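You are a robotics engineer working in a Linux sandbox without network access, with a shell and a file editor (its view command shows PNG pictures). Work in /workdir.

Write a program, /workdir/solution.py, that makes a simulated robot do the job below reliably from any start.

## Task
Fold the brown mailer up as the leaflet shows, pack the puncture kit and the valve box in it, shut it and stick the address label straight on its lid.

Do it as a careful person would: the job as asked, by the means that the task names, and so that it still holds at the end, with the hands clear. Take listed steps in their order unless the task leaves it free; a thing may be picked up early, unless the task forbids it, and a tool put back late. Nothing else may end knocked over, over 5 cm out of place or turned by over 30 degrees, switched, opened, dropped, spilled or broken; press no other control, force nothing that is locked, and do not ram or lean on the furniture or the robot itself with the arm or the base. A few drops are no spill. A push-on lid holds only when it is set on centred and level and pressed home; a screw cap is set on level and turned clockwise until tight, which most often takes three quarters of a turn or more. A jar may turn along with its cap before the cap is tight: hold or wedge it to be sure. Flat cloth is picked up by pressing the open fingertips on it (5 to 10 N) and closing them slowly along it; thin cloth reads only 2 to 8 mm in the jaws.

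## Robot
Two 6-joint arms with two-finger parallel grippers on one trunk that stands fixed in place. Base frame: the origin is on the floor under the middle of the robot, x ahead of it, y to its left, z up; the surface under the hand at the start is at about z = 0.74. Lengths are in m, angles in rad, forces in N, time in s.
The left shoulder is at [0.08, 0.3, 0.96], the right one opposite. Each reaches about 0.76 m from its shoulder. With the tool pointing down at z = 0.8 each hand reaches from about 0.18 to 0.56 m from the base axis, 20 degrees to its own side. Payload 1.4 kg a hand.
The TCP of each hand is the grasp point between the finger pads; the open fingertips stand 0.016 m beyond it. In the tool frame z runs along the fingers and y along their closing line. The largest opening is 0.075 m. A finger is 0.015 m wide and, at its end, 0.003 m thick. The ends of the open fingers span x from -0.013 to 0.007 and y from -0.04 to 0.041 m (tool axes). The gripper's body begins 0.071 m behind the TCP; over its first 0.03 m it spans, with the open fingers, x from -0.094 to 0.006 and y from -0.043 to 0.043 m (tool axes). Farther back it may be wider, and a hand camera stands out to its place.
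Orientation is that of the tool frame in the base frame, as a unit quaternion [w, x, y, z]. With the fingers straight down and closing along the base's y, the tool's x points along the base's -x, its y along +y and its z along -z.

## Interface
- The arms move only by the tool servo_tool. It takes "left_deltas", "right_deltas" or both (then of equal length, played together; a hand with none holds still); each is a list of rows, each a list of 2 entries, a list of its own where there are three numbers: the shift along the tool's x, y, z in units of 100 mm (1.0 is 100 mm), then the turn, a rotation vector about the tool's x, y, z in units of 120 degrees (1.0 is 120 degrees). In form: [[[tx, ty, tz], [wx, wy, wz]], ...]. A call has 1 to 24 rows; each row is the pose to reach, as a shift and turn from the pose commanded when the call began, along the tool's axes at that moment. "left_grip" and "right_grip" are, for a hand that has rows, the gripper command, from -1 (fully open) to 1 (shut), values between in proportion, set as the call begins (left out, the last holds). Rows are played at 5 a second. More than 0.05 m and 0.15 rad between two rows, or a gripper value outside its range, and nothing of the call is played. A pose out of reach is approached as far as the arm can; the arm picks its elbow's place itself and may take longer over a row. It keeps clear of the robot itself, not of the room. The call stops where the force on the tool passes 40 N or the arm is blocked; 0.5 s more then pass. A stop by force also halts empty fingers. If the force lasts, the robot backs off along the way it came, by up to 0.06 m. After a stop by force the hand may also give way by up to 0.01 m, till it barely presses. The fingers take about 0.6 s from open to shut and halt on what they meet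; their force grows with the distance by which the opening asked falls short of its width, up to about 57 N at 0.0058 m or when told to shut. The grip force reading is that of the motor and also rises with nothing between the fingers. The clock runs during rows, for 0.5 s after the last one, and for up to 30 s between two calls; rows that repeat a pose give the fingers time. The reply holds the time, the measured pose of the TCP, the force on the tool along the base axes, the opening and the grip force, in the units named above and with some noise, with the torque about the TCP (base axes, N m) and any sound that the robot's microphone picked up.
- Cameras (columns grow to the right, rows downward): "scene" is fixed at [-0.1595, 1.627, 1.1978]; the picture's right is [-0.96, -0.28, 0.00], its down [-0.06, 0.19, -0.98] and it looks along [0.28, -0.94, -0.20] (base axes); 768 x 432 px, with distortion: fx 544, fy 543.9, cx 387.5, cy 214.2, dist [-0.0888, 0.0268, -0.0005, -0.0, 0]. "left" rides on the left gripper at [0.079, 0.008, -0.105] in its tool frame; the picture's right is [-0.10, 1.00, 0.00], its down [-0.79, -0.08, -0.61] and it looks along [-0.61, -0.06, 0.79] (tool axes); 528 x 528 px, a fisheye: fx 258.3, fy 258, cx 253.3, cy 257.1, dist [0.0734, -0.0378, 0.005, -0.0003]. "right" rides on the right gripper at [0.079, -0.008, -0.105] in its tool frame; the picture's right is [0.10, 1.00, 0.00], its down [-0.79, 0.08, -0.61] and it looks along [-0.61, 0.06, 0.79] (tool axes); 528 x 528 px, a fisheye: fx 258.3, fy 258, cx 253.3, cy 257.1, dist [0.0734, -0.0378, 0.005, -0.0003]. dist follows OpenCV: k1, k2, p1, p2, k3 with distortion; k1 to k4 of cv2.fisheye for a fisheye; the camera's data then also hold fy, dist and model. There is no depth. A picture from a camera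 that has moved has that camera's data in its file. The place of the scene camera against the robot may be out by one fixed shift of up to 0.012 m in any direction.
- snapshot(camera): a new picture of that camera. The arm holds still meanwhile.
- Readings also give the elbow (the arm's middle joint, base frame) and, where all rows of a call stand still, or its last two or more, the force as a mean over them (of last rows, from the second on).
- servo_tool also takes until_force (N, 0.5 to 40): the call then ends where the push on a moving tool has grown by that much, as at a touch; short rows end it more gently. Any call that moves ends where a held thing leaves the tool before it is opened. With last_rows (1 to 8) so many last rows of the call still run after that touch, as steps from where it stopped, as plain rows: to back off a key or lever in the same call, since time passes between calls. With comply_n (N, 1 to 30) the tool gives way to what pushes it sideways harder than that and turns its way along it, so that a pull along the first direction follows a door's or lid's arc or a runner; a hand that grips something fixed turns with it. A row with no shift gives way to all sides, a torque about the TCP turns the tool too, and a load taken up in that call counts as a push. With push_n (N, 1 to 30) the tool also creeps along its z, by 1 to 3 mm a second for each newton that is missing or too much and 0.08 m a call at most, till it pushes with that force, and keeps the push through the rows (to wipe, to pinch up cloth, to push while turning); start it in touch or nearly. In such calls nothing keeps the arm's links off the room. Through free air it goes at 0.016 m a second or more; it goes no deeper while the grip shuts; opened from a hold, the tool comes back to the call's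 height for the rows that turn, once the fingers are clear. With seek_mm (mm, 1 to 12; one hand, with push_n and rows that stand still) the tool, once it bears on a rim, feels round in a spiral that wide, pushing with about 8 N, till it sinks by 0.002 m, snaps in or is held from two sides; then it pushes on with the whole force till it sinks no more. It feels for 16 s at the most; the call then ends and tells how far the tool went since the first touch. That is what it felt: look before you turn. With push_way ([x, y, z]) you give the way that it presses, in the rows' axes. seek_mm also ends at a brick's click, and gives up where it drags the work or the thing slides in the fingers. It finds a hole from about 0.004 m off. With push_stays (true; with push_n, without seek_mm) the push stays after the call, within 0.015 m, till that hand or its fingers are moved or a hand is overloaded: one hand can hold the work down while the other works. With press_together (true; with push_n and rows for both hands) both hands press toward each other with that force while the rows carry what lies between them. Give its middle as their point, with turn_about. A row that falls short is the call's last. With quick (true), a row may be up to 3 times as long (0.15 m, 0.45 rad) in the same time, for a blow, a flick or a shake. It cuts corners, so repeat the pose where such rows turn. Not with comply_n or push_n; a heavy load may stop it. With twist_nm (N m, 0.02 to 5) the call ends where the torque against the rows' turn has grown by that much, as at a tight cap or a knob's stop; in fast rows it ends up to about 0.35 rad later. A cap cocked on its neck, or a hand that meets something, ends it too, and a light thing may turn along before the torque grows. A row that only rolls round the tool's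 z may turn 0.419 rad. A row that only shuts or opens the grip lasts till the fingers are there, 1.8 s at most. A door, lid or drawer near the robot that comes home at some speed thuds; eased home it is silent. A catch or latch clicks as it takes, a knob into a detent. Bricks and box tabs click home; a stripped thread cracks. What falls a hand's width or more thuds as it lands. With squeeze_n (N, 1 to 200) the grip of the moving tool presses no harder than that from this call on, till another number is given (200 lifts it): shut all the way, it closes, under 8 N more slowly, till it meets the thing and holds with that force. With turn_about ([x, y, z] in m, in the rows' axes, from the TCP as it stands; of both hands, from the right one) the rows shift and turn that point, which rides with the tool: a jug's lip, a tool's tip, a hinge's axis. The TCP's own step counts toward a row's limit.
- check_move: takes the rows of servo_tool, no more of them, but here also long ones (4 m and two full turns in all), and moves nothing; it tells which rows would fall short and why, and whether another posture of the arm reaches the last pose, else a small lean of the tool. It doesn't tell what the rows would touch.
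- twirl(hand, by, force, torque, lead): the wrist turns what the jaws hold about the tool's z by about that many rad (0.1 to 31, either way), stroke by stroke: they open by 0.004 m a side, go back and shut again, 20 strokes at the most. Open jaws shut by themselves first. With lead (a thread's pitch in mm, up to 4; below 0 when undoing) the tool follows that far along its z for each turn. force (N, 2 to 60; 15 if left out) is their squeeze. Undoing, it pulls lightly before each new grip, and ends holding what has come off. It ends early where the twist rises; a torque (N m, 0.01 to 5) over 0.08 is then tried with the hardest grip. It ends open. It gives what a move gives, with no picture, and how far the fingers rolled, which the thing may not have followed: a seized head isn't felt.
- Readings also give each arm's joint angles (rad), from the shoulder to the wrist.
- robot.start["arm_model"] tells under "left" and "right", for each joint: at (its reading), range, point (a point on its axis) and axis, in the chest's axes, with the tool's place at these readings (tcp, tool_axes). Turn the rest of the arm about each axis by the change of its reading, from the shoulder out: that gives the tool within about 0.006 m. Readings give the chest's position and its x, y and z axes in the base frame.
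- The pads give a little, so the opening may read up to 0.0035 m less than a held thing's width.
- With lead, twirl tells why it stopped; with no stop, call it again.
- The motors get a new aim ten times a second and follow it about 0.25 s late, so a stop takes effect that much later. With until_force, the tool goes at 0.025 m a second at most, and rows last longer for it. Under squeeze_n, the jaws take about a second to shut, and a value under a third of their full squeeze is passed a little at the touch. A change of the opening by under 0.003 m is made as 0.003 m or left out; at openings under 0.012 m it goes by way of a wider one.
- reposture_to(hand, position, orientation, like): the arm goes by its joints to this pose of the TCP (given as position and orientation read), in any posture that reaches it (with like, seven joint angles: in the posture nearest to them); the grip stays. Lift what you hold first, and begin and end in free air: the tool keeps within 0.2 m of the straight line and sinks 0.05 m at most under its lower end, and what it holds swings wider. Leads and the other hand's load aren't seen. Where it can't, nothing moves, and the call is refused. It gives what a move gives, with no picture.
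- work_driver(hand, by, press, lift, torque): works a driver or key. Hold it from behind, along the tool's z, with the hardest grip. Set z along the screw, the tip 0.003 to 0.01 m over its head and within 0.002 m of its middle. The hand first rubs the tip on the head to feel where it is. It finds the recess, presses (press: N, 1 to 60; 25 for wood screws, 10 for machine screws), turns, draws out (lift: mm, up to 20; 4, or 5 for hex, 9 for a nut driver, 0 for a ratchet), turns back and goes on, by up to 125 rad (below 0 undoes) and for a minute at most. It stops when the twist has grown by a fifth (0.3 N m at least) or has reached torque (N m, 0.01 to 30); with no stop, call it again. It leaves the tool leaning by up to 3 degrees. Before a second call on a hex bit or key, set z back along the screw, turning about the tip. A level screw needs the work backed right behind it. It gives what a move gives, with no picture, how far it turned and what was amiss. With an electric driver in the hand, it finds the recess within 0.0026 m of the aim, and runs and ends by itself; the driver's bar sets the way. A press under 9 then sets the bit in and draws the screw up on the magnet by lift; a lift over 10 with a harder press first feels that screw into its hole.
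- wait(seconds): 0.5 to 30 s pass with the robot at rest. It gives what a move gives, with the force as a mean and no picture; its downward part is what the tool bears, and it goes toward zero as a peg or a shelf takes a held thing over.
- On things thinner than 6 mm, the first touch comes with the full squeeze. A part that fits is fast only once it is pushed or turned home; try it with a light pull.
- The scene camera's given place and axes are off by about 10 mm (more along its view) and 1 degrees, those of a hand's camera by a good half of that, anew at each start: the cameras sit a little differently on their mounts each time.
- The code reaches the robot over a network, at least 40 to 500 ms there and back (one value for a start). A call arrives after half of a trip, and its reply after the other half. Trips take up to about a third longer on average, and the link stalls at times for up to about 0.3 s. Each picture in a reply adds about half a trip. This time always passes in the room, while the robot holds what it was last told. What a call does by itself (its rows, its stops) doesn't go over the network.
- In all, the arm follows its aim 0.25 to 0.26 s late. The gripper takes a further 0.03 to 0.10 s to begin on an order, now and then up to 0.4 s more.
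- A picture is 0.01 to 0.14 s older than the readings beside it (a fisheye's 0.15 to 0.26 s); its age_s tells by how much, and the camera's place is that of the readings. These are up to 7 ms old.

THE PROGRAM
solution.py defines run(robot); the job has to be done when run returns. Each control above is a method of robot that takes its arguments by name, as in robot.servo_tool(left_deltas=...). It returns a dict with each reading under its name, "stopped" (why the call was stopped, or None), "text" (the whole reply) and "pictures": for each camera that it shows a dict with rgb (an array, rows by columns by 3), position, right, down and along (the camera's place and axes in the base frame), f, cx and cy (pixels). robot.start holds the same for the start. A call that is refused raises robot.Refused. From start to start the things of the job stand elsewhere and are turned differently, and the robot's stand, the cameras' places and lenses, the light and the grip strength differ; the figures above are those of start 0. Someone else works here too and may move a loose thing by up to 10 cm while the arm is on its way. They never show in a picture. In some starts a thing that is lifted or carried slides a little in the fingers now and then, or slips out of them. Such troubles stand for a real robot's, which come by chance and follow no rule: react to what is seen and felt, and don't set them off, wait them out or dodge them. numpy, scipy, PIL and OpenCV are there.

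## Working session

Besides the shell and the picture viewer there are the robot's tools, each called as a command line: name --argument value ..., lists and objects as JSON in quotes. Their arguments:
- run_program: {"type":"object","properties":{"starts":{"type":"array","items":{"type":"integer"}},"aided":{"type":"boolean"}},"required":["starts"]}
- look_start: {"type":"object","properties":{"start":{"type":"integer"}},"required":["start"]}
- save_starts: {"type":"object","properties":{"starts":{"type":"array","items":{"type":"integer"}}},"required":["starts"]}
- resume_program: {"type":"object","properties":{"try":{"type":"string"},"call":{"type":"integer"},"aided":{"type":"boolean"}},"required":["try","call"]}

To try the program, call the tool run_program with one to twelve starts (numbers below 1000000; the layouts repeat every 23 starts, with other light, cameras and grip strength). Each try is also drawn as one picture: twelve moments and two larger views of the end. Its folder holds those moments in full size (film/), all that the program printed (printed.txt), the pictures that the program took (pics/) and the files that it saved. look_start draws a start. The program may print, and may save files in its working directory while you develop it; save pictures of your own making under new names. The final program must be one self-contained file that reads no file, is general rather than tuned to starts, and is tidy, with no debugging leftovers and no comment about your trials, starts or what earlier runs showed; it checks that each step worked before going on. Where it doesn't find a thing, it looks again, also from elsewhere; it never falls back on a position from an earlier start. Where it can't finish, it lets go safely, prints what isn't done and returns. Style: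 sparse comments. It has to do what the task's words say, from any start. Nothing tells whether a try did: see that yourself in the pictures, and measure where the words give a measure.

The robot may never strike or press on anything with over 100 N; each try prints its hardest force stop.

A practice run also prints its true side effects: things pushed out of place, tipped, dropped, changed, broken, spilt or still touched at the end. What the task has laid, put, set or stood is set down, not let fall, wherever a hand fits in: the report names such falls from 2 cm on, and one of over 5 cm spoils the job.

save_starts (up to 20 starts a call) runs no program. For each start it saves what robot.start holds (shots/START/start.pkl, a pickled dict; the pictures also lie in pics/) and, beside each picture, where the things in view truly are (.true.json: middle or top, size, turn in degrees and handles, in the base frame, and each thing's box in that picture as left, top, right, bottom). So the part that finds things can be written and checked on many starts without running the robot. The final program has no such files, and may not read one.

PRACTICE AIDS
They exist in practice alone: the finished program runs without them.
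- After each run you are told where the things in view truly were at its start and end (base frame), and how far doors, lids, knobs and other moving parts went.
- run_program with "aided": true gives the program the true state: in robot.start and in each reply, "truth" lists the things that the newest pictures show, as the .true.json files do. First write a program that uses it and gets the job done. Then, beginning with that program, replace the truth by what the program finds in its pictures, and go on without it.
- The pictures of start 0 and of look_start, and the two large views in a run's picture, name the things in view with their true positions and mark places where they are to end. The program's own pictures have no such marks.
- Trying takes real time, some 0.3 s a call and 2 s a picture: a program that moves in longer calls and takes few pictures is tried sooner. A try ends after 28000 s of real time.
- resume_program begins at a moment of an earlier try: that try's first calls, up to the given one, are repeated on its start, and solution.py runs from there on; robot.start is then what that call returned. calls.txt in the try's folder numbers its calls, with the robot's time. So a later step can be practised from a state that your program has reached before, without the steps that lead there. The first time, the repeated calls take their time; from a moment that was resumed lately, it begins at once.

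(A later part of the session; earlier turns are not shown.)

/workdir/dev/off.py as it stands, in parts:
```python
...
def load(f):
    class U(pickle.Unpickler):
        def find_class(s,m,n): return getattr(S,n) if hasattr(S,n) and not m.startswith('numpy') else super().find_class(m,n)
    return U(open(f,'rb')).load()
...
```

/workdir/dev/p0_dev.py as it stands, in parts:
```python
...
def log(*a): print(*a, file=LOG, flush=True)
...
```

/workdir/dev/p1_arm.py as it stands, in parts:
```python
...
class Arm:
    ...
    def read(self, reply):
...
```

```bash
cd /workdir/runs && awk '/PLAN Carry/{f=1} f' 076_start1/log.txt | awk '/PLAN Front/{f=1} f' | grep -v "^ *route\| snap [a-z]* $" | cut -c1-190 | sed 's/  */ /g' | head -90
```

```text
PLAN Front front 15.2 right 0/-20/45 0/-20/45 0/-20/45 0/-20/45 seat [-41. 31. 5.] (-30, 20, 30)
213 r [ 273.2 -416.1 230.9] e [0.5 1.4 0.9] F [-0. 1. -1.] g 0.0/43 
214 l [-42.3 30.5 12.8] e [-1.7 -0.8 -2. ] F [-1. -1. 3.] g 0.0/43 
215 l [-40.7 32.2 14.5] e [-0.1 0.9 -0.2] F [-1. -1. -1.] g 0.0/43 
 fit 0.96 [103] off [-10.8 3. ] 0.5 {}
217 l [-39.6 31.7 15.1] e [1.1 0.4 0.3] F [-0. 0. 0.] g 0.0/43 
218 l [-37.4 33.4 5.7] e [3.2 2.2 0.9] F [ 1. -2. 22.] g 0.0/43 w[ 0.9 -1.4 0.3] 
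219 r [ 40.3 -90.7 54.8] e [ 1.2 -0.3 0.3] F [0. 1. 2.] g 30.0/0 mailer=(388, 145, 741, -46, 0)
 fit 0.94 [125] off [-12.3 4.2] 0.5 {}
221 r [ 40.1 -90.3 55.1] e [1. 0.2 0.7] F [ 0. -2. 1.] g 30.0/0 
222 r [ 38.5 -62.5 60.5] e [3.5 9.2 8.9] F [ 1. -2. 1.] g 30.2/0 w[ 1.9 -0.4 -0.7] front=85
223 r [ 40.5 -43.9 74.8] e [ 5.5 19. 20.2] F [-0. -2. 1.] g 30.0/0 w[ 4.3 -0.5 -0.9] front=80
 bear 4.6
224 r [ 39. -44.2 65.7] e [4. 9.6 9.9] F [-1. -2. 1.] g 30.0/0 w[ 2.5 -0.4 -1. ] 
 bear 1.8
225 r [ 38.1 -39.7 61.9] e [3.1 4.9 6.8] F [ 0. -2. 2.] g 30.0/0 w[ 1.3 -0.3 -0.8] 
 bear 0.1
226 r [ 37.4 -32.1 58.6] e [2.4 3.8 6.2] F [-1. -2. 1.] g 30.0/0 w[ 1.4 -0.3 -0.6] front=79
 bear 0.0
227 r [ 36.7 -23. 55. ] e [1.7 4.9 7. ] F [-0. -3. 2.] g 30.0/0 w[ 1.5 -0.2 -0.4] front_ear_r=0
 bear 0.0
228 r [ 36.7 -16.4 48.5] e [1.7 4.7 6.5] F [ 1. -3. 3.] g 30.0/0 front=76
 bear 0.3
229 r [36.8 -7.1 49.7] e [ 1.8 8.8 14.7] F [ 1. -2. 6.] g 29.8/0 w[ 2.6 -0.6 -0.4] front=83 front_ear_r=4
 bear 1.4
230 r [36.7 -4.4 50.8] e [ 1.7 11.5 15.8] F [ 0. -2. 6.] g 29.6/0 w[ 3.3 -0.5 -0.3] front=86 front_ear_r=5
 bear 4.4
232 r [ 36.4 -67.4 54.1] e [1.4 4.2 2.6] F [0. 3. 0.] g 29.9/0 front=53 front_ear_r=-1
233 r [ 49.7 -97.1 76.8] e [ 1. 1.1 -1.3] F [-0. 2. -1.] g 30.0/0 front=64
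234 r [ 275.4 -418.1 230. ] e [0.9 0.3 0. ] F [-0. 1. -1.] g 30.0/0 
235 l [-56.3 24.6 29.6] e [-1. 0.9 0.5] F [ 1. 1. -2.] g 0.0/43 
236 l [-154.2 26.7 138.4] e [-27.3 -75.9 -6.6] F [-0. -2. -1.] g 0.0/43 w[ 44.4 11.8 -54.2] 
237 l [-126. 101.8 143.1] e [ 0.8 -0.7 -1.9] F [0. 0. 2.] g 0.0/43 
239 r [ 25.1 -26.9 179.3] e [ 0.2 -1.1 0.4] F [ 1. -3. 0.] g 30.0/0 
 amiss set() 0.9624724061810155
 SEEN 0.96 [376. 146.8 -45.7] {'front': 63, 'wing_r': 2} off [-12. 1.8] 0.3 {} clicks 0
 box puncture kit 0
 box valve box 5.7235138010782505
 box valve box 5.7235138010782505
MARK m9 241
PLAN Front front 16.6 right 150/40/-30 150/40/-30 150/40/-30 150/40/-30 seat [-41. 31. 5.] (-30, 20, 30)
242 r [ 275.7 -416.2 230.6] e [ 1. -0.6 0.6] F [0. 2. 2.] g 30.0/0 
243 l [-152. -37.4 165.2] e [-111.4 -68.7 150.4] F [1. 2. 1.] g 0.0/43 w[-51.5 -1.4 57.3] 
 !! None ["left hand out of reach, approached as far as the arm can: row 17 (row 17: the arm would meet the robot's body; short by 0.008 m and 0.157 rad)"]
244 l [-143.6 -24.8 162.4] e [-103. -56.1 147.6] F [-0. -1. -0.] g 0.0/43 w[-68.8 -2.6 77.4] 
SNAG Snag out of reach
244 l [-143.6 -24.8 162.4] e [0. 0. 0.] F [-0. -1. -0.] g 0.0/43 
SNAG Snag refused: row 1 steps farther than a row can; nothing moved
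245 l [-142.5 -24.5 162.7] e [1.1 0.3 0.3] F [-1. -1. -1.] g 0.0/43 
246 l [-210.5 61.2 231. ] e [1.9 2.4 1. ] F [-1. -1. -2.] g 0.0/43 
249 l [-34.9 62.9 267.2] e [-2. 0.9 -1.4] F [-2. -2. -2.] g 0.0/43 
251 r [ 26. -53. 173.1] e [ 0.9 -2.3 -2.2] F [ 1. -3. -0.] g 30.0/0 
 amiss set() 0.9465930018416207
 SEEN 0.95 [376.1 146.4 -45.3] {} off [-11.9 1.4] 0.7 {} clicks 0
 box puncture kit 0
 box valve box 2.24492003713964
MARK m10 253
 try [376.1 146.4 -45.3] lack 4.8
 try [376.1 146.4 -45.3] lack 2.3
 try [405. 40. -52.5] lack 17.0
 try [376.1 146.4 -45.3] lack -0.3
PLAN Front front 15.5 right 150/40/-30 150/40/-30 150/40/-30 150/40/-30 seat [-41. 31. 5.] (-30, 20, 30)
254 r [ 271.2 -417.3 229.9] e [-0.3 0. -0.1] F [1. 3. 0.] g 30.0/0 
255 l [-101.1 3.7 183.6] e [-60.5 -27.6 168.8] F [2. 1. 2.] g 0.0/44 w[-19.4 -2.4 31.7] 
256 l [-43. 30.9 14.5] e [-2.4 -0.3 -0.3] F [-0. -1. 2.] g 0.0/42 
 fit 0.95 [111] off [-10.9 3. ] 0.5 {}
258 l [-42.3 30.4 14.7] e [-1.7 -0.9 -0.1] F [-2. -1. 2.] g 0.0/43 
259 l [-36.5 32.4 5.4] e [4.1 1.1 0.6] F [ 2. 0. 21.] g 0.0/43 w[ 0.8 -1.5 -0.1] 
260 r [ 232.6 -204. 102.4] e [ 186.8 -111.7 53.2] F [-0. -0. 1.] g 30.0/0 w[-25.5 10.6 -47.5] 
261 r [ 47.3 -93.6 48.5] e [ 1.4 -1.2 -0.7] F [-0. -2. 1.] g 30.0/0 
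 fit 0.71 [143] off [-10.4 5.7] 0.8 {}
263 r [ 45.9 -93. 47.7] e [-0. -0.7 -1.5] F [ 0. -2. 1.] g 30.0/0 
264 r [ 42.7 -65.6 57. ] e [ 1.2 8.3 10.1] F [ 0. -2. -1.] g 30.0/1 w[ 2.1 -0.1 -0.2] front=83
265 r [ 42.4 -40.6 76.7] e [ 1. 23.4 25.6] F [ 0. -2. 1.] g 30.0/0 w[ 5.5 -0.1 -0.1] front=80
 bear 4.6
266 r [ 42.8 -43.6 62.5] e [1.3 9.8 9.8] F [-1. -3. 1.] g 30.0/0 w[ 2.8 -0.4 0.2] 
 bear 1.8
267 r [ 42.4 -39.8 55.2] e [0.9 3.1 3.5] F [-0. -3. 1.] g 30.0/0 
 bear 0.4
268 r [ 42.2 -33.1 51.4] e [0.7 1.1 2.6] F [-0. -3. 1.] g 30.0/0 front=79
 bear 0.0
269 r [ 41.6 -24.2 46.5] e [0.1 2.1 2.3] F [ 1. -2. 1.] g 30.0/0 front=78
 bear 0.1
270 r [ 41.3 -16.3 42.9] e [-0.2 3.4 4.9] F [ 0. -2. 2.] g 30.0/0 
 bear 0.0
271 r [ 40.5 -12.3 35.3] e [-1. 2.3 4.4] F [ 0. -3. 2.] g 30.0/0 front=69
 bear 1.4
272 r [ 41.1 -13. 32.3] e [-0.4 1.6 1.5] F [ 0. -1. 3.] g 30.0/0 front=64
 bear 2.4
274 r [ 41.3 -61.7 53.5] e [-0.2 2.3 2.4] F [-0. 3. -2.] g 30.0/0 front=60
```

```bash
cd /workdir/runs && for s in 3 8; do echo "== $s"; grep -E "PLAN|SEEN|SNAG|!!" 076_start$s/log.txt | sed 's/off \[.*//; s/  */ /g; s/stopped in row.*held thing.*/(left the tool)/' | cut -c1-150 | awk '/SEEN/{print p " =>" $0; p=""; next} {p=p " | " $0}' | cut -c1-260; done
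```

```text
== 3
 | PLAN aside valve box 64 (np.float64(26.911546248651515), (180, 30, 0)) => SEEN 0.96 [563.4 -13.3 69.9] {} 
 | PLAN aside puncture kit 35 (np.float64(8.056248472626852), (180, -15, 0)) => SEEN 0.96 [563.2 -13.5 69.9] {} 
 | PLAN Slide 28.2 [563.2 -13.5 69.9] [480. 40. 7.5] 34 34 => SEEN 0.96 [502.1 42.9 23.3] {'front': -3} 
 | PLAN Prise front 13.9 right [1, -60, 20] seat  => SEEN 0.95 [502. 40.3 23.2] {'front': 10} 
 | PLAN Slide 28.7 [502. 40.3 23.2] [480. 55. 7.5] 10 10 => SEEN 0.95 [488. 58.8 13.5] {'front': 7} 
 | PLAN Slide 28.3 [488. 58.8 13.5] [480. 55. 7.5] 5 5 => SEEN 0.93 [485.7 59.5 11.4] {} 
 | PLAN Tilt back 25.6 right 0/20/45 0/20/45 0/20/45 0/20/45 seat [ 6. 99. 5.] (0, 20, -15) => SEEN 0.97 [489. 56.6 11.2] {'front': 9, 'back': 32, 'rock': 32} 
 | PLAN Flatten rock 28.4 left [-44. 41. 38.] (0, 20, -15) seat  |  !! None ['right hand out of reach, approached as far as the arm can: row 15 (row 15: the arm would meet the other arm; short by 0.008 m and 0.017 rad |  !! None ['right hand out of reach, appr
 | PLAN Flatten rock 27.7 left [-46. 43. 37.] (30, 20, -30) seat  => SEEN 0.96 [487.3 56.4 11.6] {'front': 13, 'rock': 0} 
 | PLAN Front front 24.9 right 0/20/45 0/20/45 0/20/45 0/20/45 seat [-45. 35. 3.] (-150, 0, 30) => SEEN 0.99 [488.6 57. 11.8] {'front': 80} 
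 | PLAN Back back 17.3 left 30/20/-45 30/20/-45 30/0/-45 30/0/-45 seat [-127. -7. 6.] (90, 40, -30) => SEEN 0.91 [488.6 56.6 10.5] {'back': 90, 'lid': 2, 'back_ear_r': -18, 'wing_r': 2, 'back_ear_l': -19} 
 | PLAN Carry 20.2 [488.6 56.6 10.5] [420. 40. -90.] 43 43 => SEEN 0.96 [426.9 42.6 -89.2] {'front': 77} 
 | PLAN Ear front_ear_l 24.8 left 150/-20/-45 150/-20/-45 120/0/-30 120/0/-30 seat [ 48. -25. 5.] (60, 20, 0) => SEEN 0.98 [426.9 41.6 -89.4] {'front': 72, 'front_ear_l': 91} 
 | PLAN Ear front_ear_r 24.9 right 90/20/45 90/20/45 90/20/45 90/20/45 seat [-20. -24. 5.] (90, 20, 0) => SEEN 0.97 [425.3 42.8 -89.5] {'front_ear_r': 90} 
 | PLAN Ear back_ear_l 21.2 left 120/-20/-45 120/-20/-45 150/-20/-45 150/-20/-45 seat [ 17. -25. 5.] (120, 20, 0) => SEEN 0.96 [424.6 42.1 -89.4] {'back': 80, 'back_ear_l': 86} 
 | PLAN Carry 30.0 [424.6 42.1 -89.4] [ 435. 55. -105.] 9 9 => SEEN 0.93 [ 434.4 54.9 -105.4] {} 
 | PLAN Ear back_ear_r 23.7 right 150/40/45 150/40/45 120/40/15 120/40/15 seat [ -1. -24. 5.] (90, 20, -15) => SEEN 0.99 [ 434.4 54.8 -105.1] {'back': 76, 'back_ear_r': 89} 
 | PLAN Pinch back_ear_r 18.0 left [(110, 82), 1, -45] seat  => SEEN 0.96 [ 435.4 55.9 -106.2] {'back': 91} 
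 | PLAN Roll inner_r 22.1 right [1, -5, 30] seat [(-25, -88), 1, -45] |  !! (left the tool) |  !! None ['heard: click, click'] |  !! (left the tool) => SEEN 0.82 [ 437.1 54.3 -106.9] {'front': 90, 'back_ear_r': 90, 'outer_r': 90, 'top_r': 90, 'inner_r': 90, 'b
 | PLAN Seat top_r 24.6 right (180, 8, -10) seat  => SEEN 0.97 [ 436.9 53.5 -106.9] {'back_ear_l': 86, 'wing_l': 2} 
 | PLAN Roll inner_l 22.1 left [-1, 5, 30] seat [(25, -88), -1, 30] |  !! None ['heard: click, click'] => SEEN 0.89 [ 435. 57.5 -105.8] {'back_ear_l': 90, 'outer_l': 90, 'top_l': 90, 'inner_l': 90} 
 | PLAN Seat top_l 25.6 left (180, 0, -20) seat  => SEEN 0.94 [ 437.1 56.6 -105.7] {} 
 | PLAN Pack puncture kit 24.0 left (0, 30, 0) seat  => SEEN 0.90 [ 436.9 56.3 -105.7] {} 
 | PLAN Pack valve box 26.0 left (0, 35, 0) seat  => SEEN 0.91 [ 436.9 55.7 -105.4] {} 
 | PLAN Carry 30.0 [ 436.9 55.7 -105.4] [360. 25. -90.] 17 17 => SEEN 0.95 [357.2 24.8 -90.2] {} 
 | PLAN Wing wing_r 25.3 right 180/40/-30 180/40/-30 180/40/-30 180/40/-30 seat [(25, 250), -1, 45] => SEEN 0.98 [356.5 25.7 -90.3] {'wing_r': 95} 
 | PLAN Wing wing_l 24.7 left 0/40/30 0/40/30 0/40/30 0/40/30 seat [(-25, 250), 1, -45] => SEEN 0.99 [355.3 26.3 -89.6] {'wing_l': 95} 
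 | PLAN Crease tuck 13.7 right [(-20, 256), 1, -40] seat  => SEEN 0.98 [356.5 24.1 -89.2] {'tuck': 50} 
 | PLAN Carry 27.7 [356.5 24.1 -89.2] [390. 25. -75.] 10 10 => SEEN 0.93 [389.3 26.4 -75.5] {} 
 | PLAN Shut lid 19.6 left [1, 0, 40] seat  => SEEN 0.96 [387.2 27.9 -75.6] {'lid': 84, 'tuck': 90} 
 | PLAN Dab lid 24.9 left (90, 0, 0) seat  => SEEN 0.96 [387.2 27.6 -75.5] {'lid': 82} 
 | PLAN Label label 20.5 right ['[1, 0, -30]', 30, 45] seat [ 2. 24. 60.] (30, 20, -30) => SEEN 0.85 [387.9 28.2 -75.5] {'lid': 89} 
 | PLAN Dab label 23.8 left (90, 15, 0) seat  => SEEN 0.85 [387.8 28.9 -75.5] {} 
== 8
 | PLAN aside valve box 46 (np.float64(24.51910349165197), (0, 0, -12)) => SEEN 0.98 [ 369. 74.1 -107.8] {} 
 | PLAN Prise front 24.8 left [-1, -60, 0] seat  => SEEN 0.99 [ 367.7 74.6 -107.7] {'front': 9} 
 | PLAN Tilt back 16.8 left 0/40/30 0/40/30 0/40/30 0/40/30 seat [45. 99. 7.] (180, 40, 15) => SEEN 0.98 [ 369. 76.3 -108.1] {'back': 29, 'rock': 32} 
 | PLAN Flatten rock 27.5 right [45. 22. 51.] (150, 20, 15) seat  => SEEN 0.93 [ 367.1 76.8 -108. ] {'back': 32, 'rock': 0} 
 | PLAN Front front 16.7 left 0/40/30 0/40/30 0/40/30 0/40/30 seat [43. 40. 5.] (120, 20, 15) => SEEN 0.90 [ 373.7 78.4 -110.9] {'front': 81} 
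 | PLAN Carry 30.0 [ 373.7 78.4 -110.9] [ 375. 130. -142.5] 18 18 => SEEN 0.92 [ 375.4 128.7 -141.9] {'back': 34} 
 | PLAN Back back 19.3 right 120/-20/45 90/-20/45 90/-20/45 90/-20/45 seat [-129. -8. 4.] (120, 20, -45) => SEEN 0.97 [ 376.5 130.4 -141.9] {'front': 71, 'back': 97, 'lid': 4, 'back_ear_r': -33, 'back_ear_l': -34} 
 | PLAN Ear front_ear_l 24.5 left 120/20/-45 120/20/-45 120/20/-45 120/20/-45 seat [41. 21. 5.] (-150, 20, -30) => SEEN 0.96 [ 376.5 130.2 -141.9] {'front_ear_l': 90} 
 | PLAN Carry 15.9 [ 376.5 130.2 -141.9] [ 390.5 106. -125.2] 10 31 => SEEN 0.94 [ 388.7 109.4 -124.3] {} 
 | PLAN Carry 16.4 [ 388.7 109.4 -124.3] [420. 40. -90.] 23 23 => SEEN 0.96 [418.1 39.8 -90. ] {} 
 | PLAN Ear front_ear_r 19.5 right -150/-20/-30 -120/-20/-30 -150/20/-30 -150/40/-30 seat [-45. 0. 3.] (-30, 0, 15) => SEEN 0.97 [416.4 40.3 -90.5] {'front': 65, 'front_ear_r': 96} 
 | PLAN Ear back_ear_l 15.1 left 90/0/-45 120/-20/-45 120/-20/-45 150/-20/-45 seat [ 45. -25. 7.] (90, 40, 0) => SEEN 0.95 [418.2 40.1 -90.2] {'back': 88, 'back_ear_l': 88} 
 | PLAN Carry 28.9 [418.2 40.1 -90.2] [ 405. 70. -105.] 11 11 => SEEN 0.91 [ 399.2 73.2 -104.5] {} 
 | PLAN Ear back_ear_r 17.0 right 90/0/45 60/-20/30 60/-20/30 30/-20/45 seat [-23. -25. 5.] (120, 20, -15) => SEEN 0.95 [ 399.3 73.6 -104.5] {'back': 84, 'back_ear_r': 88, 'wing_l': 0} 
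 | PLAN Pinch back_ear_l 10.2 left [(-118, 82), -1, 45] seat  => SEEN 0.96 [ 400.2 72.6 -104.2] {'back': 92} 
 | PLAN aside valve box 38 (np.float64(27.010380562999316), (180, 30, -12)) | SNAG Missing valve box => SEEN 0.96 [ 401.2 71.9 -103.9] {} 
 | PLAN Carry 30.0 [ 401.2 71.9 -103.9] [420. 160. -90.] 17 17 => SEEN 0.96 [422.4 157.3 -90.3] {} 
 | PLAN Roll inner_r 20.8 right [1, -15, 30] seat [(-25, -88), 1, -45] |  !! None ['heard: click, click'] => SEEN 0.96 [426.6 162. -88.3] {'front': 90, 'back': 90, 'front_ear_r': 90, 'outer_r': 90, 'top_r': 90, 'inner_r': 90, 'wing_r': 2} 
 | PLAN Seat top_r 25.2 left (0, 8, 10) seat  => SEEN 0.96 [426.1 163. -88.4] {} 
 | PLAN Roll inner_l 18.2 left [-1, 5, 40] seat [(25, -88), -1, 30] |  !! None ['heard: click, click'] => SEEN 0.93 [424.6 164. -88.5] {'wing_r': 3, 'outer_l': 90, 'top_l': 90, 'inner_l': 90} 
 | PLAN Seat top_l 26.2 left (180, -8, -20) seat  => SEEN 0.89 [425.7 163.5 -88.6] {} 
 | PLAN Pack puncture kit 22.8 left (180, 35, 0) seat  => SEEN 0.96 [426.9 164.9 -88.6] {} 
 | PLAN Pack valve box 25.9 left (0, 35, 0) seat  => SEEN 0.98 [426.8 165.6 -88.9] {} 
 | PLAN Wing wing_r 24.6 right 180/40/-45 180/40/-45 180/40/-45 180/40/-45 seat [(25, 250), -1, 45] => SEEN 0.91 [426.8 162.1 -87.8] {'wing_r': 90} 
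 | PLAN Carry 27.8 [426.8 162.1 -87.8] [360. 25. -90.] 21 21 => SEEN 0.96 [356.9 24.1 -88.8] {} 
 | PLAN Wing wing_l 25.2 left -30/20/45 -30/20/45 -30/20/45 -30/20/45 seat [(-25, 250), 1, -45] => SEEN 0.98 [358.6 21.5 -88.5] {'wing_l': 96} 
 | PLAN Crease tuck 16.2 right [(-20, 256), 1, -40] seat  => SEEN 0.96 [360.1 22.6 -88.2] {'tuck': 48} 
 | PLAN Shut lid 17.8 right [-1, 0, 40] seat  => SEEN 0.89 [357.6 20. -88.2] {'lid': 84, 'tuck': 92} 
 | PLAN Dab lid 24.7 left (90, 0, 0) seat  => SEEN 0.94 [358.2 21.7 -88.2] {'lid': 86} 
 | PLAN Slide 17.1 [358.2 21.7 -88.2] [360. 25. -90.] 3 3 => SEEN 0.96 [359.9 28.5 -90.5] {'lid': 84} 
 | PLAN Label label 19.7 right ['[-1, 0, 0]', 22, 45] seat [ 1. 24. 61.] (30, 40, -30) => SEEN 0.95 [359.7 29. -90.8] {} 
 | PLAN Dab label 20.1 left (90, 0, 0) seat  => SEEN 0.96 [360.8 29.4 -90.9] {} 
```

```bash
cd /workdir/runs && for s in 3 8 0; do echo "== $s"; awk '/PLAN Crease/{f=1} /PLAN Shut/{f=0} f' 076_start$s/log.txt | grep -E "^[0-9]+ [lr] " | grep -E "g [0-3]\.[0-9]/[23]" | cut -c1-200 | sed 's/  */ /g' | head -12; done
```

```text
== 3
739 l [-314.9 -82.5 229.9] e [-0.6 0.8 -0.1] F [0. 1. 0.] g 0.0/38 
746 r [-19.5 65.6 196.5] e [ 0.5 -0.1 0.6] F [-1. -1. 1.] g 2.3/29 mailer=(351, 26, 742, -89, 0) kit=(352, -2, 751, -180, 0) box=(354, 57, 751, 1, 0) tuck=2
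747 r [-21. 65.9 198.2] e [-1. 0.1 2.3] F [-0. 2. 5.] g 2.3/29 
748 r [-20.4 57.6 198.2] e [-0.4 -5.4 3.2] F [-1. 1. 6.] g 2.3/28 tuck=14 lid=2
749 r [-20.8 58.5 196.6] e [-0.8 -2.1 4.2] F [-2. 1. 6.] g 2.3/28 mailer=(352, 26, 744, -89, 2) kit=(354, -2, 753, -179, 2) box=(355, 57, 753, 1, 2) tuck=33
750 r [-21.4 59.9 192.5] e [-1.4 0.6 4.2] F [ 1. -1. 4.] g 2.3/28 mailer=(352, 27, 746, -90, 4) kit=(353, -1, 756, 180, 4) box=(355, 58, 755, 0, 4) tuck=53
751 r [-20.4 58.7 187.8] e [-0.4 -0.4 4.8] F [-0. -0. 6.] g 2.3/28 mailer=(352, 26, 747, -89, 5) kit=(354, -2, 756, -180, 5) box=(355, 57, 756, 1, 5) tuck=71
752 r [-20. 59.1 181.6] e [ 0. -1.4 4.5] F [ 1. -0. 5.] g 2.3/29 mailer=(352, 26, 748, -89, 6) kit=(354, -2, 757, -180, 6) box=(355, 57, 757, 1, 6) tuck=88
754 r [-21.1 49.3 192.4] e [-1.1 1.7 4.4] F [-1. -0. 3.] g 2.3/28 w[ 1.3 0.8 -0.2] mailer=(351, 27, 742, -89, 0) kit=(352, -2, 751, -180, 0) box=(354, 58, 751, 0, 0) tuck=55 lid=0
755 r [-20.1 48.3 189.1] e [-0.1 0.7 1. ] F [ 0. -1. 0.] g 2.3/28 box=(354, 57, 751, 0, 0)
760 l [-87.9 37.5 273.4] e [0.5 0.8 0.3] F [-1. -0. 1.] g 0.0/38 
770 l [ 0.2 -62. 27.9] e [ 0.2 -0.2 -0.4] F [-1. -0. 1.] g 2.6/23 mailer=(349, 26, 742, -90, 0) kit=(349, -2, 751, 180, 0) box=(351, 57, 751, 0, 0)
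== 8
719 l [-318.9 -80.2 232.9] e [ 1.8 -0.2 2.9] F [0. 2. 1.] g 0.0/34 
724 r [-19.7 57.1 193.5] e [ 0.3 1.1 -2.4] F [-2. 1. 2.] g 2.3/31 mailer=(353, 17, 742, -89, 0) kit=(351, -12, 751, 2, 0) box=(351, 48, 751, -178, 0) tuck=2
725 r [-21.2 57.8 195.6] e [-1.2 2. -0.2] F [ 1. -2. 2.] g 2.3/31 
726 r [-20.5 49.9 194.5] e [-0.5 -5.2 -0.3] F [1. 1. 5.] g 2.3/31 w[-1.5 0.3 0.2] mailer=(354, 17, 742, -88, 0) kit=(352, -12, 751, 2, 0) tuck=12 lid=6
727 r [-21.4 52.9 193.8] e [-1.4 -1.8 1.6] F [0. 2. 6.] g 2.3/32 mailer=(354, 17, 744, -88, 3) kit=(353, -12, 754, 2, 3) box=(352, 48, 754, -178, 3) tuck=31
728 r [-21.7 56.1 190.6] e [-1.7 0.7 2.3] F [ 1. -0. 6.] g 2.3/32 mailer=(354, 18, 747, -88, 5) kit=(353, -11, 756, 2, 5) box=(353, 49, 756, -178, 5) tuck=50
729 r [-21.9 57. 186.9] e [-1.9 -0.2 3.9] F [ 1. -1. 4.] g 2.3/31 mailer=(354, 18, 748, -88, 6) kit=(354, -11, 758, 2, 6) box=(353, 49, 758, -178, 6) tuck=68
730 r [-21.5 58.4 181.5] e [-1.5 -2. 4.4] F [1. 0. 6.] g 2.3/32 mailer=(355, 17, 749, -88, 7) kit=(355, -12, 759, 2, 7) box=(354, 48, 759, -178, 7) tuck=85
732 r [-22.1 48.5 190.6] e [-2.1 1. 2.6] F [-0. -1. 1.] g 2.3/32 mailer=(353, 18, 742, -89, 0) kit=(352, -11, 752, 2, 0) box=(352, 49, 751, -179, 0) tuck=52 lid=3
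733 r [-21. 47.1 187.3] e [-1. -0.4 -0.8] F [-0. 0. -1.] g 2.3/32 mailer=(354, 18, 742, -89, 0) kit=(352, -11, 751, 2, 0) lid=2
738 l [-148.4 46.1 224.9] e [ 0.1 -1.8 0.2] F [-0. 0. 1.] g 0.0/34 
== 0
905 r [-18.7 50.1 192.4] e [ 1.3 -1. -3.1] F [-1. 2. 2.] g 2.3/28 tuck=-1 lid=6
906 r [-19.9 51.4 193.7] e [ 0.1 0. -1.9] F [ 1. -2. 4.] g 2.3/28 
907 r [-19.8 45.3 194.3] e [ 0.2 -6.1 -0.3] F [-1. 1. 5.] g 2.3/28 w[-2. 0.1 0.1] mailer=(373, 67, 742, -89, 0) kit=(372, 37, 751, -179, 0) box=(374, 96, 751, -1, 0) tuck=10 lid=8
908 r [-19.8 48.2 191.8] e [ 0.2 -3.7 -0.2] F [-0. 0. 5.] g 2.3/28 mailer=(384, 67, 742, -88, 0) kit=(377, 37, 751, -178, 0) box=(379, 96, 751, 0, 0) tuck=25 lid=10
909 r [-21.5 50.1 186.5] e [-1.5 -3.2 -1.6] F [ 0. -2. 5.] g 2.3/28 mailer=(399, 70, 741, -88, 0) kit=(388, 40, 751, -178, 0) box=(390, 99, 751, 0, 0) tuck=37 lid=14
910 r [-22.2 53.7 182.1] e [-2.2 -2.2 -0.9] F [ 0. -1. 6.] g 2.3/29 mailer=(405, 71, 741, -88, 0) kit=(394, 41, 751, -178, 0) box=(395, 100, 751, 1, 0) tuck=54
911 r [-22.2 56.5 177.1] e [-2.2 -3.3 -0.1] F [ 1. -1. 5.] g 2.3/28 mailer=(406, 71, 741, -88, 0) tuck=72 lid=12
913 r [-22.3 46.5 183.9] e [-2.3 -0.4 -4. ] F [-1. 0. 2.] g 2.3/29 mailer=(405, 71, 741, -88, 0) kit=(393, 41, 751, -178, 0) box=(394, 100, 751, 1, 0) tuck=36 lid=16 back=91
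914 r [-20.7 47.2 184.7] e [-0.7 0.3 -3.3] F [ 0. -0. 0.] g 2.3/28 mailer=(405, 70, 743, -88, 2) kit=(393, 41, 752, -178, 2) box=(394, 100, 753, 0, 2) tuck=38 lid=13
```

```bash
cd /workdir/runs && python3 - <<'EOF'
import pickle,numpy as np
np.set_printoptions(precision=2,suppress=True,linewidth=200)
R=pickle.load(open('076_start1/rec.pkl','rb'))
for r in R:
    if 241<=r[0]<=246 and r[1]=='left': print(r[0],r[1],r[2],r[3])
EOF
sed -n 242,247p 076_start1/calls.txt | cut -c1-250
awk '/PLAN Flatten/{f=1} /PLAN Front/{f=0} f' 076_start3/log.txt | cut -c1-330 | sed 's/  */ /g' | head -20
```

```text
243 left [ 0.25 -0.66  2.54  0.8   1.36 -0.27] [ 0.02 -0.45  2.44  0.79  1.15 -0.04]
244 left [ 0.02 -0.45  2.44  0.79  1.15 -0.04] [-0.18 -0.29  2.42  0.77  0.99  0.19]
244 left [-0.18 -0.29  2.42  0.77  1.    0.19] [-0.18 -0.29  2.42  0.77  0.99  0.19]
245 left [-0.18 -0.29  2.42  0.77  1.    0.19] [-0.18 -0.29  2.42  0.76  0.99  0.2 ]
246 left [-0.16 -0.05  1.85  1.3   1.55 -0.1 ] [-0.17 -0.05  1.84  1.29  1.53 -0.09]
242 683.2 s servo_tool
243 690.0 s servo_tool
244 692.5 s servo_tool
245 694.5 s servo_tool
246 697.3 s servo_tool
247 698.4 s reposture_to
PLAN Flatten rock 28.4 left [-44. 41. 38.] (0, 20, -15) seat 
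 route [0, 13, 22, 32, 1] cost 6.74 tight [ 54.6 117.3] 
 route [0, 55, 22, 32, 1] cost 6.27 tight [ 54.6 117.3] DETOUR
192 r [-186.8 -19.4 288.8] e [105.2 327. 58.8] F [0. 3. 0.] g 30.0/0 w[-30.1 -50.3 65.8] 
 !! None ['right hand out of reach, approached as far as the arm can: row 15 (row 15: the arm would meet the other arm; short by 0.008 m and 0.017 rad)']
193 r [-186.8 -19.5 288.7] e [105.3 326.9 58.7] F [0. 2. 1.] g 30.0/0 w[-30.1 -50.3 65.8] 
 !! None ['right hand out of reach, approached as far as the arm can: row 1 (row 1: the arm would meet the other arm; short by 0.026 m and 0.087 rad)']
194 r [-294.8 80. 200.3] e [ -2.7 426.3 -29.7] F [ 0. -1. 2.] g 30.0/0 w[-45.5 -75.5 98. ] 
195 r [-294.7 82. 200.8] e [ -2.6 428.3 -29.2] F [2. 0. 3.] g 30.0/0 w[-45.8 -76.3 98. ] 
 !! None ["right hand out of reach, approached as far as the arm can: row 1 (row 1: the arm would meet the robot's body; short by 0.007 m and 0.035 rad)", 'the right wrist leant on something, up to 6 N']
SNAG Snag out of reach
196 l [-70.1 47.8 223.2] e [-1. -1.9 3.2] F [-0. -0. -1.] g 0.0/42 
197 l [-89.8 37.3 245.3] e [-0.6 -0. -0.6] F [-1. 3. -1.] g 0.0/41 
 !! None ['the right wrist leant on something, up to 4 N']
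197 r [-294.7 82. 200.9] e [-0.1 0. 0.1] F [ 1. -0. 2.] g 30.0/0 
 !! None ['the right wrist leant on something, up to 4 N']
SNAG Snag refused: row 1 steps farther than a row can; nothing moved
198 l [-89.1 37.2 245.9] e [ 0.7 -0.1 0.6] F [-0. 2. -2.] g 0.0/42 
199 r [-294.6 82.1 200.9] e [0.2 0. 0. ] F [0. 0. 2.] g 30.0/0 
200 r [-294.6 82.1 201. ] e [30.1 16.1 -8.4] F [1. 1. 2.] g 30.0/0 
```

```bash
cd /workdir/runs && grep -h "out of reach, app" */log.txt | sed 's/.*approached as far as the arm can: //' | cut -c1-200 | sed 's/[0-9.]\+/N/g' | sort | uniq -c | sort -rn | head -20; grep -c "out of reach, app" */log.txt | grep -v ":0" | tr '\n' ' '
```

```text
     26 row N (row N: the arm would meet the other arm; short by N m and N rad)']
     21 row N (row N: the arm would meet the robot's body; short by N m and N rad)"]
     12 row N (row N: the arm would meet the robot's body; short by N m and N rad)", 'stops so far: N']
      6 row N (row N: the arm would meet the robot's body; short by N m and N rad)", 'head pan, tilt: [-N, N]']
      5 row N (row N: the arm would meet the other arm; short by N m and N rad)', 'stops so far: N']
      1 row N (row N: the arm would meet the robot's body; short by N m and N rad)", 'the right wrist leant on something, up to N N']
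      1 row N (row N: the arm would meet the other arm; short by N m and N rad)
      1 row N (row N: the arm can't take that pose from this posture; short by N m and N rad)"]
      1 row N (row N: joint N at its end (N is at the shoulder); short by N m and N rad)']
005_start1/log.txt:14 006_start10/log.txt:6 007_start6/log.txt:1 011_start6/log.txt:17 030_start13/log.txt:1 038_start13/log.txt:1 040_start13/log.txt:2 046_start13/log.txt:1 062_start0/log.txt:23 063_start5/log.txt:1 064_start5/log.txt:1 073_start5/log.txt:1 076_start1/log.txt:1 076_start3/log.txt:4 
```

```bash
cd /workdir/runs && python3 - <<'EOF'
import pickle,numpy as np,glob,re
np.set_printoptions(precision=2,suppress=True,linewidth=200)
n=0
for f in sorted(glob.glob('*/log.txt')):
    L=open(f).read().split('\n')
    try: R=pickle.load(open(f.replace('log.txt','rec.pkl'),'rb'))
    except Exception: continue
    seen=0
    for i,l in enumerate(L):
        if 'out of reach, app' in l and seen<2:
            seen+=1
            c=int(re.match(r'(\d+) ',L[i-1])[1]) if re.match(r'(\d+) ',L[i-1]) else None
            hand='left' if 'left hand out' in l else 'right'
            rows=[r for r in R if r[1]==hand and r[0]>=c][:3]
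            print(f[:12],c,l.split('arm can: ')[1][:110], '|', [np.round(np.abs(r[2]-r[3]).max(),2) for r in rows])
EOF
```

```text
Traceback (most recent call last):
  File "<stdin>", line 14, in <module>
KeyError: 1
```

```bash
cd /workdir/runs && python3 - <<'EOF'
import pickle,numpy as np,glob,re
np.set_printoptions(precision=2,suppress=True,linewidth=200)
n=0
for f in sorted(glob.glob('0[3-9]*/log.txt')):
    L=open(f).read().split('\n')
    try: R=pickle.load(open(f.replace('log.txt','rec.pkl'),'rb'))
    except Exception: continue
    seen=0
    for i,l in enumerate(L):
        if 'out of reach, app' in l and seen<3:
            seen+=1
            c=int(re.match(r'(\d+) ',L[i-1])[1])
            hand='left' if 'left hand out' in l else 'right'
            rows=[r for r in R if r[1]==hand and r[0]>=c][:4]
            print(f[:12],c,l.split('arm can: ')[1][:100], '|', [(r[0],float(np.round(np.abs(r[2]-r[3]).max(),2))) for r in rows])
EOF
```

```text
030_start13/ 25 row 13 (row 13: the arm would meet the robot's body; short by 0.005 m and 0.017 rad)"] | [(25, 0.15), (26, 0.15), (27, 0.11), (28, 0.17)]
038_start13/ 123 row 7 (row 7: the arm would meet the other arm; short by 0.012 m and 0.087 rad)'] | [(123, 0.52)]
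040_start13/ 123 row 7 (row 7: the arm would meet the other arm; short by 0.013 m and 0.087 rad)'] | [(123, 0.53)]Traceback (most recent call last):
  File "<stdin>", line 12, in <module>
TypeError: 'NoneType' object is not subscriptable
```

```bash
cd /workdir/runs && grep -h -A1 "route.*DETOUR" 076_start*/log.txt | grep route | sed 's/  */ /g' | cut -c1-100; echo; grep -n -B14 -A3 "forearm leant" 076_start0/log.txt | grep -v "bear\| fit" | sed 's/  */ /g' | cut -c1-170
```

```text
 route [0, 8, 59, 1] cost 1.40 tight [117.3 54.8] DETOUR
 route [0, 55, 22, 32, 1] cost 6.27 tight [ 54.6 117.3] DETOUR

637-284 l [100.6 -56.3 129.7] e [0.3 1.5 1.1] F [-2. -1. -0.] g 39.5/0 
638-285 snap left 
639- route [0, 1] cost 0.02 tight [117.3 117.3] 
640-286 r [ 588.7 -167.6 230.1] e [0.7 0.6 0.1] F [-1. -0. 0.] g 0.0/44 
641-287 snap right 
642- amiss set() 0.9705159705159705
643-288 snap scene 
644- SEEN 0.97 [357.7 264.8 -83. ] {'back': 98, 'lid': 9} off [ 3.7 -0.2] 0.0 {'tuck': (3, 0)} clicks 0
645- box puncture kit 0
646- box valve box 0
647-MARK m11 288
648-PLAN Front front 13.0 right -150/40/-30 -150/40/-30 -150/40/-45 -150/40/-45 seat [-39. 34. 5.] (0, 20, 30)
649- route [0, 11, 26, 1] cost 0.53 tight [ 52.3 -21.9] 
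650-289 l [-39.2 47.3 23.6] e [ 0.1 13.3 8.8] F [ 1. -1. 1.] g 0.0/44 w[ 2.4 0. -0. ] mailer=(356, 265, 741, -84, 0) back=89 front=65
651: !! None ['the left forearm leant on something, up to 8 N']
652-290 l [-40.8 27.7 10. ] e [-1.4 -6.3 -4.7] F [1. 0. 2.] g 0.0/44 
653-291 l [-40.4 34.8 14.4] e [-1. 0.8 -0.4] F [-1. 0. -2.] g 0.0/44 
654-292 snap left 
--
699- box puncture kit 0.8872286291546735
700- box valve box 4.664905460286954
701-MARK m12 321
702-PLAN Ear front_ear_l 15.5 left 60/40/-45 30/40/-30 30/40/-15 30/40/-15 seat [ 40. -33. 5.] (30, -20, 15)
703- route [0, 11, 22, 1] cost 0.44 tight [19.3 83.8] 
704-322 l [-85.9 -82.5 230.5] e [-0.2 -0.7 0.5] F [-1. 3. 2.] g 0.0/44 
705- route [0, 29, 1] cost 0.42 tight [71.9 8.1] 
706-323 r [ 84.3 -87. 98.3] e [ 43.9 -53.7 83.3] F [-2. 1. -0.] g 0.0/44 w[40.1 0.2 79.4] 
707-324 r [ 39.2 -37.1 14.2] e [-1.2 -3.8 -0.8] F [ 3. -2. -0.] g 0.0/44 
708-325 r [ 40. -32.4 14.4] e [-0.4 0.9 -0.6] F [ 3. -3. -0.] g 0.0/44 
709-326 snap right 
711-327 r [ 40.7 -31.3 14.6] e [ 0.3 2. -0.4] F [ 4. -4. 1.] g 0.0/44 
712-328 r [ 32.7 -24.8 15.1] e [-7.7 8.5 10.1] F [ 0. -0. 1.] g 0.0/44 w[2.2 2. 0.3] mailer=(357, 266, 741, -84, 0) back=88
713: !! stopped in row 9 (right hand): the arm was blocked (forearm on something outside); the commanded pose is now the measured one ['the right forearm leant on somethi
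714-SNAG Snag stopped in row 9 (right hand): the arm was blocked (forearm on something outside); the commanded pose is now the measured one
715-329 r [ 40.6 -28.9 4.4] e [ 0.9 -1. -0.4] F [ 2. -3. 0.] g 0.0/44 
716-330 r [ 57.2 -30.9 27.6] e [ 2.8 -0.7 -8.9] F [-2. 2. -1.] g 0.0/45 
--
728- SEEN 0.98 [361.8 266.4 -83.8] {} off [4.8 0.4] 0.2 {'top_l': (-3, 0)} clicks 0
729- box puncture kit 5.070890572389562
730- box valve box 3.3615407713909704
731-MARK m13 339
732-PLAN Ear front_ear_l 14.3 left 60/40/-45 90/0/-45 120/-20/-30 150/-20/-15 seat [ 40. -33. 5.] (30, -20, 15)
733- route [0, 1] cost 0.18 tight [55.2 85. ] 
734-340 l [-83. -84. 228.4] e [ 0.1 -0.7 -1.6] F [ 0. -1. -1.] g 0.0/44 
735- route [0, 23, 1] cost 0.30 tight [75.6 8.7] 
736-341 r [ 39. -33.3 18.2] e [-1.4 -0. 3.2] F [-2. 3. 1.] g 0.0/44 
737-342 r [ 38.8 -32.4 14.4] e [-1.6 0.9 -0.6] F [ 2. -2. 1.] g 0.0/44 
738-343 snap right 
740-344 r [ 38.6 -32.6 14.3] e [-1.8 0.7 -0.7] F [ 2. -1. -0.] g 0.0/44 
741-345 r [ 36.1 -31. 10.1] e [-4.3 2.3 5.2] F [ 1. 1. 13.] g 0.0/44 w[0.8 1.4 0.2] 
742: !! None ['the right forearm leant on something, up to 8 N']
743- route [0, 12, 1] cost 0.50 tight [84.9 12.6] 
744-346 l [-130.4 -95.6 18.7] e [ 1.6 -1.7 0.1] F [-1. -1. 0.] g 0.0/44 back=87
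745-347 snap left 
```

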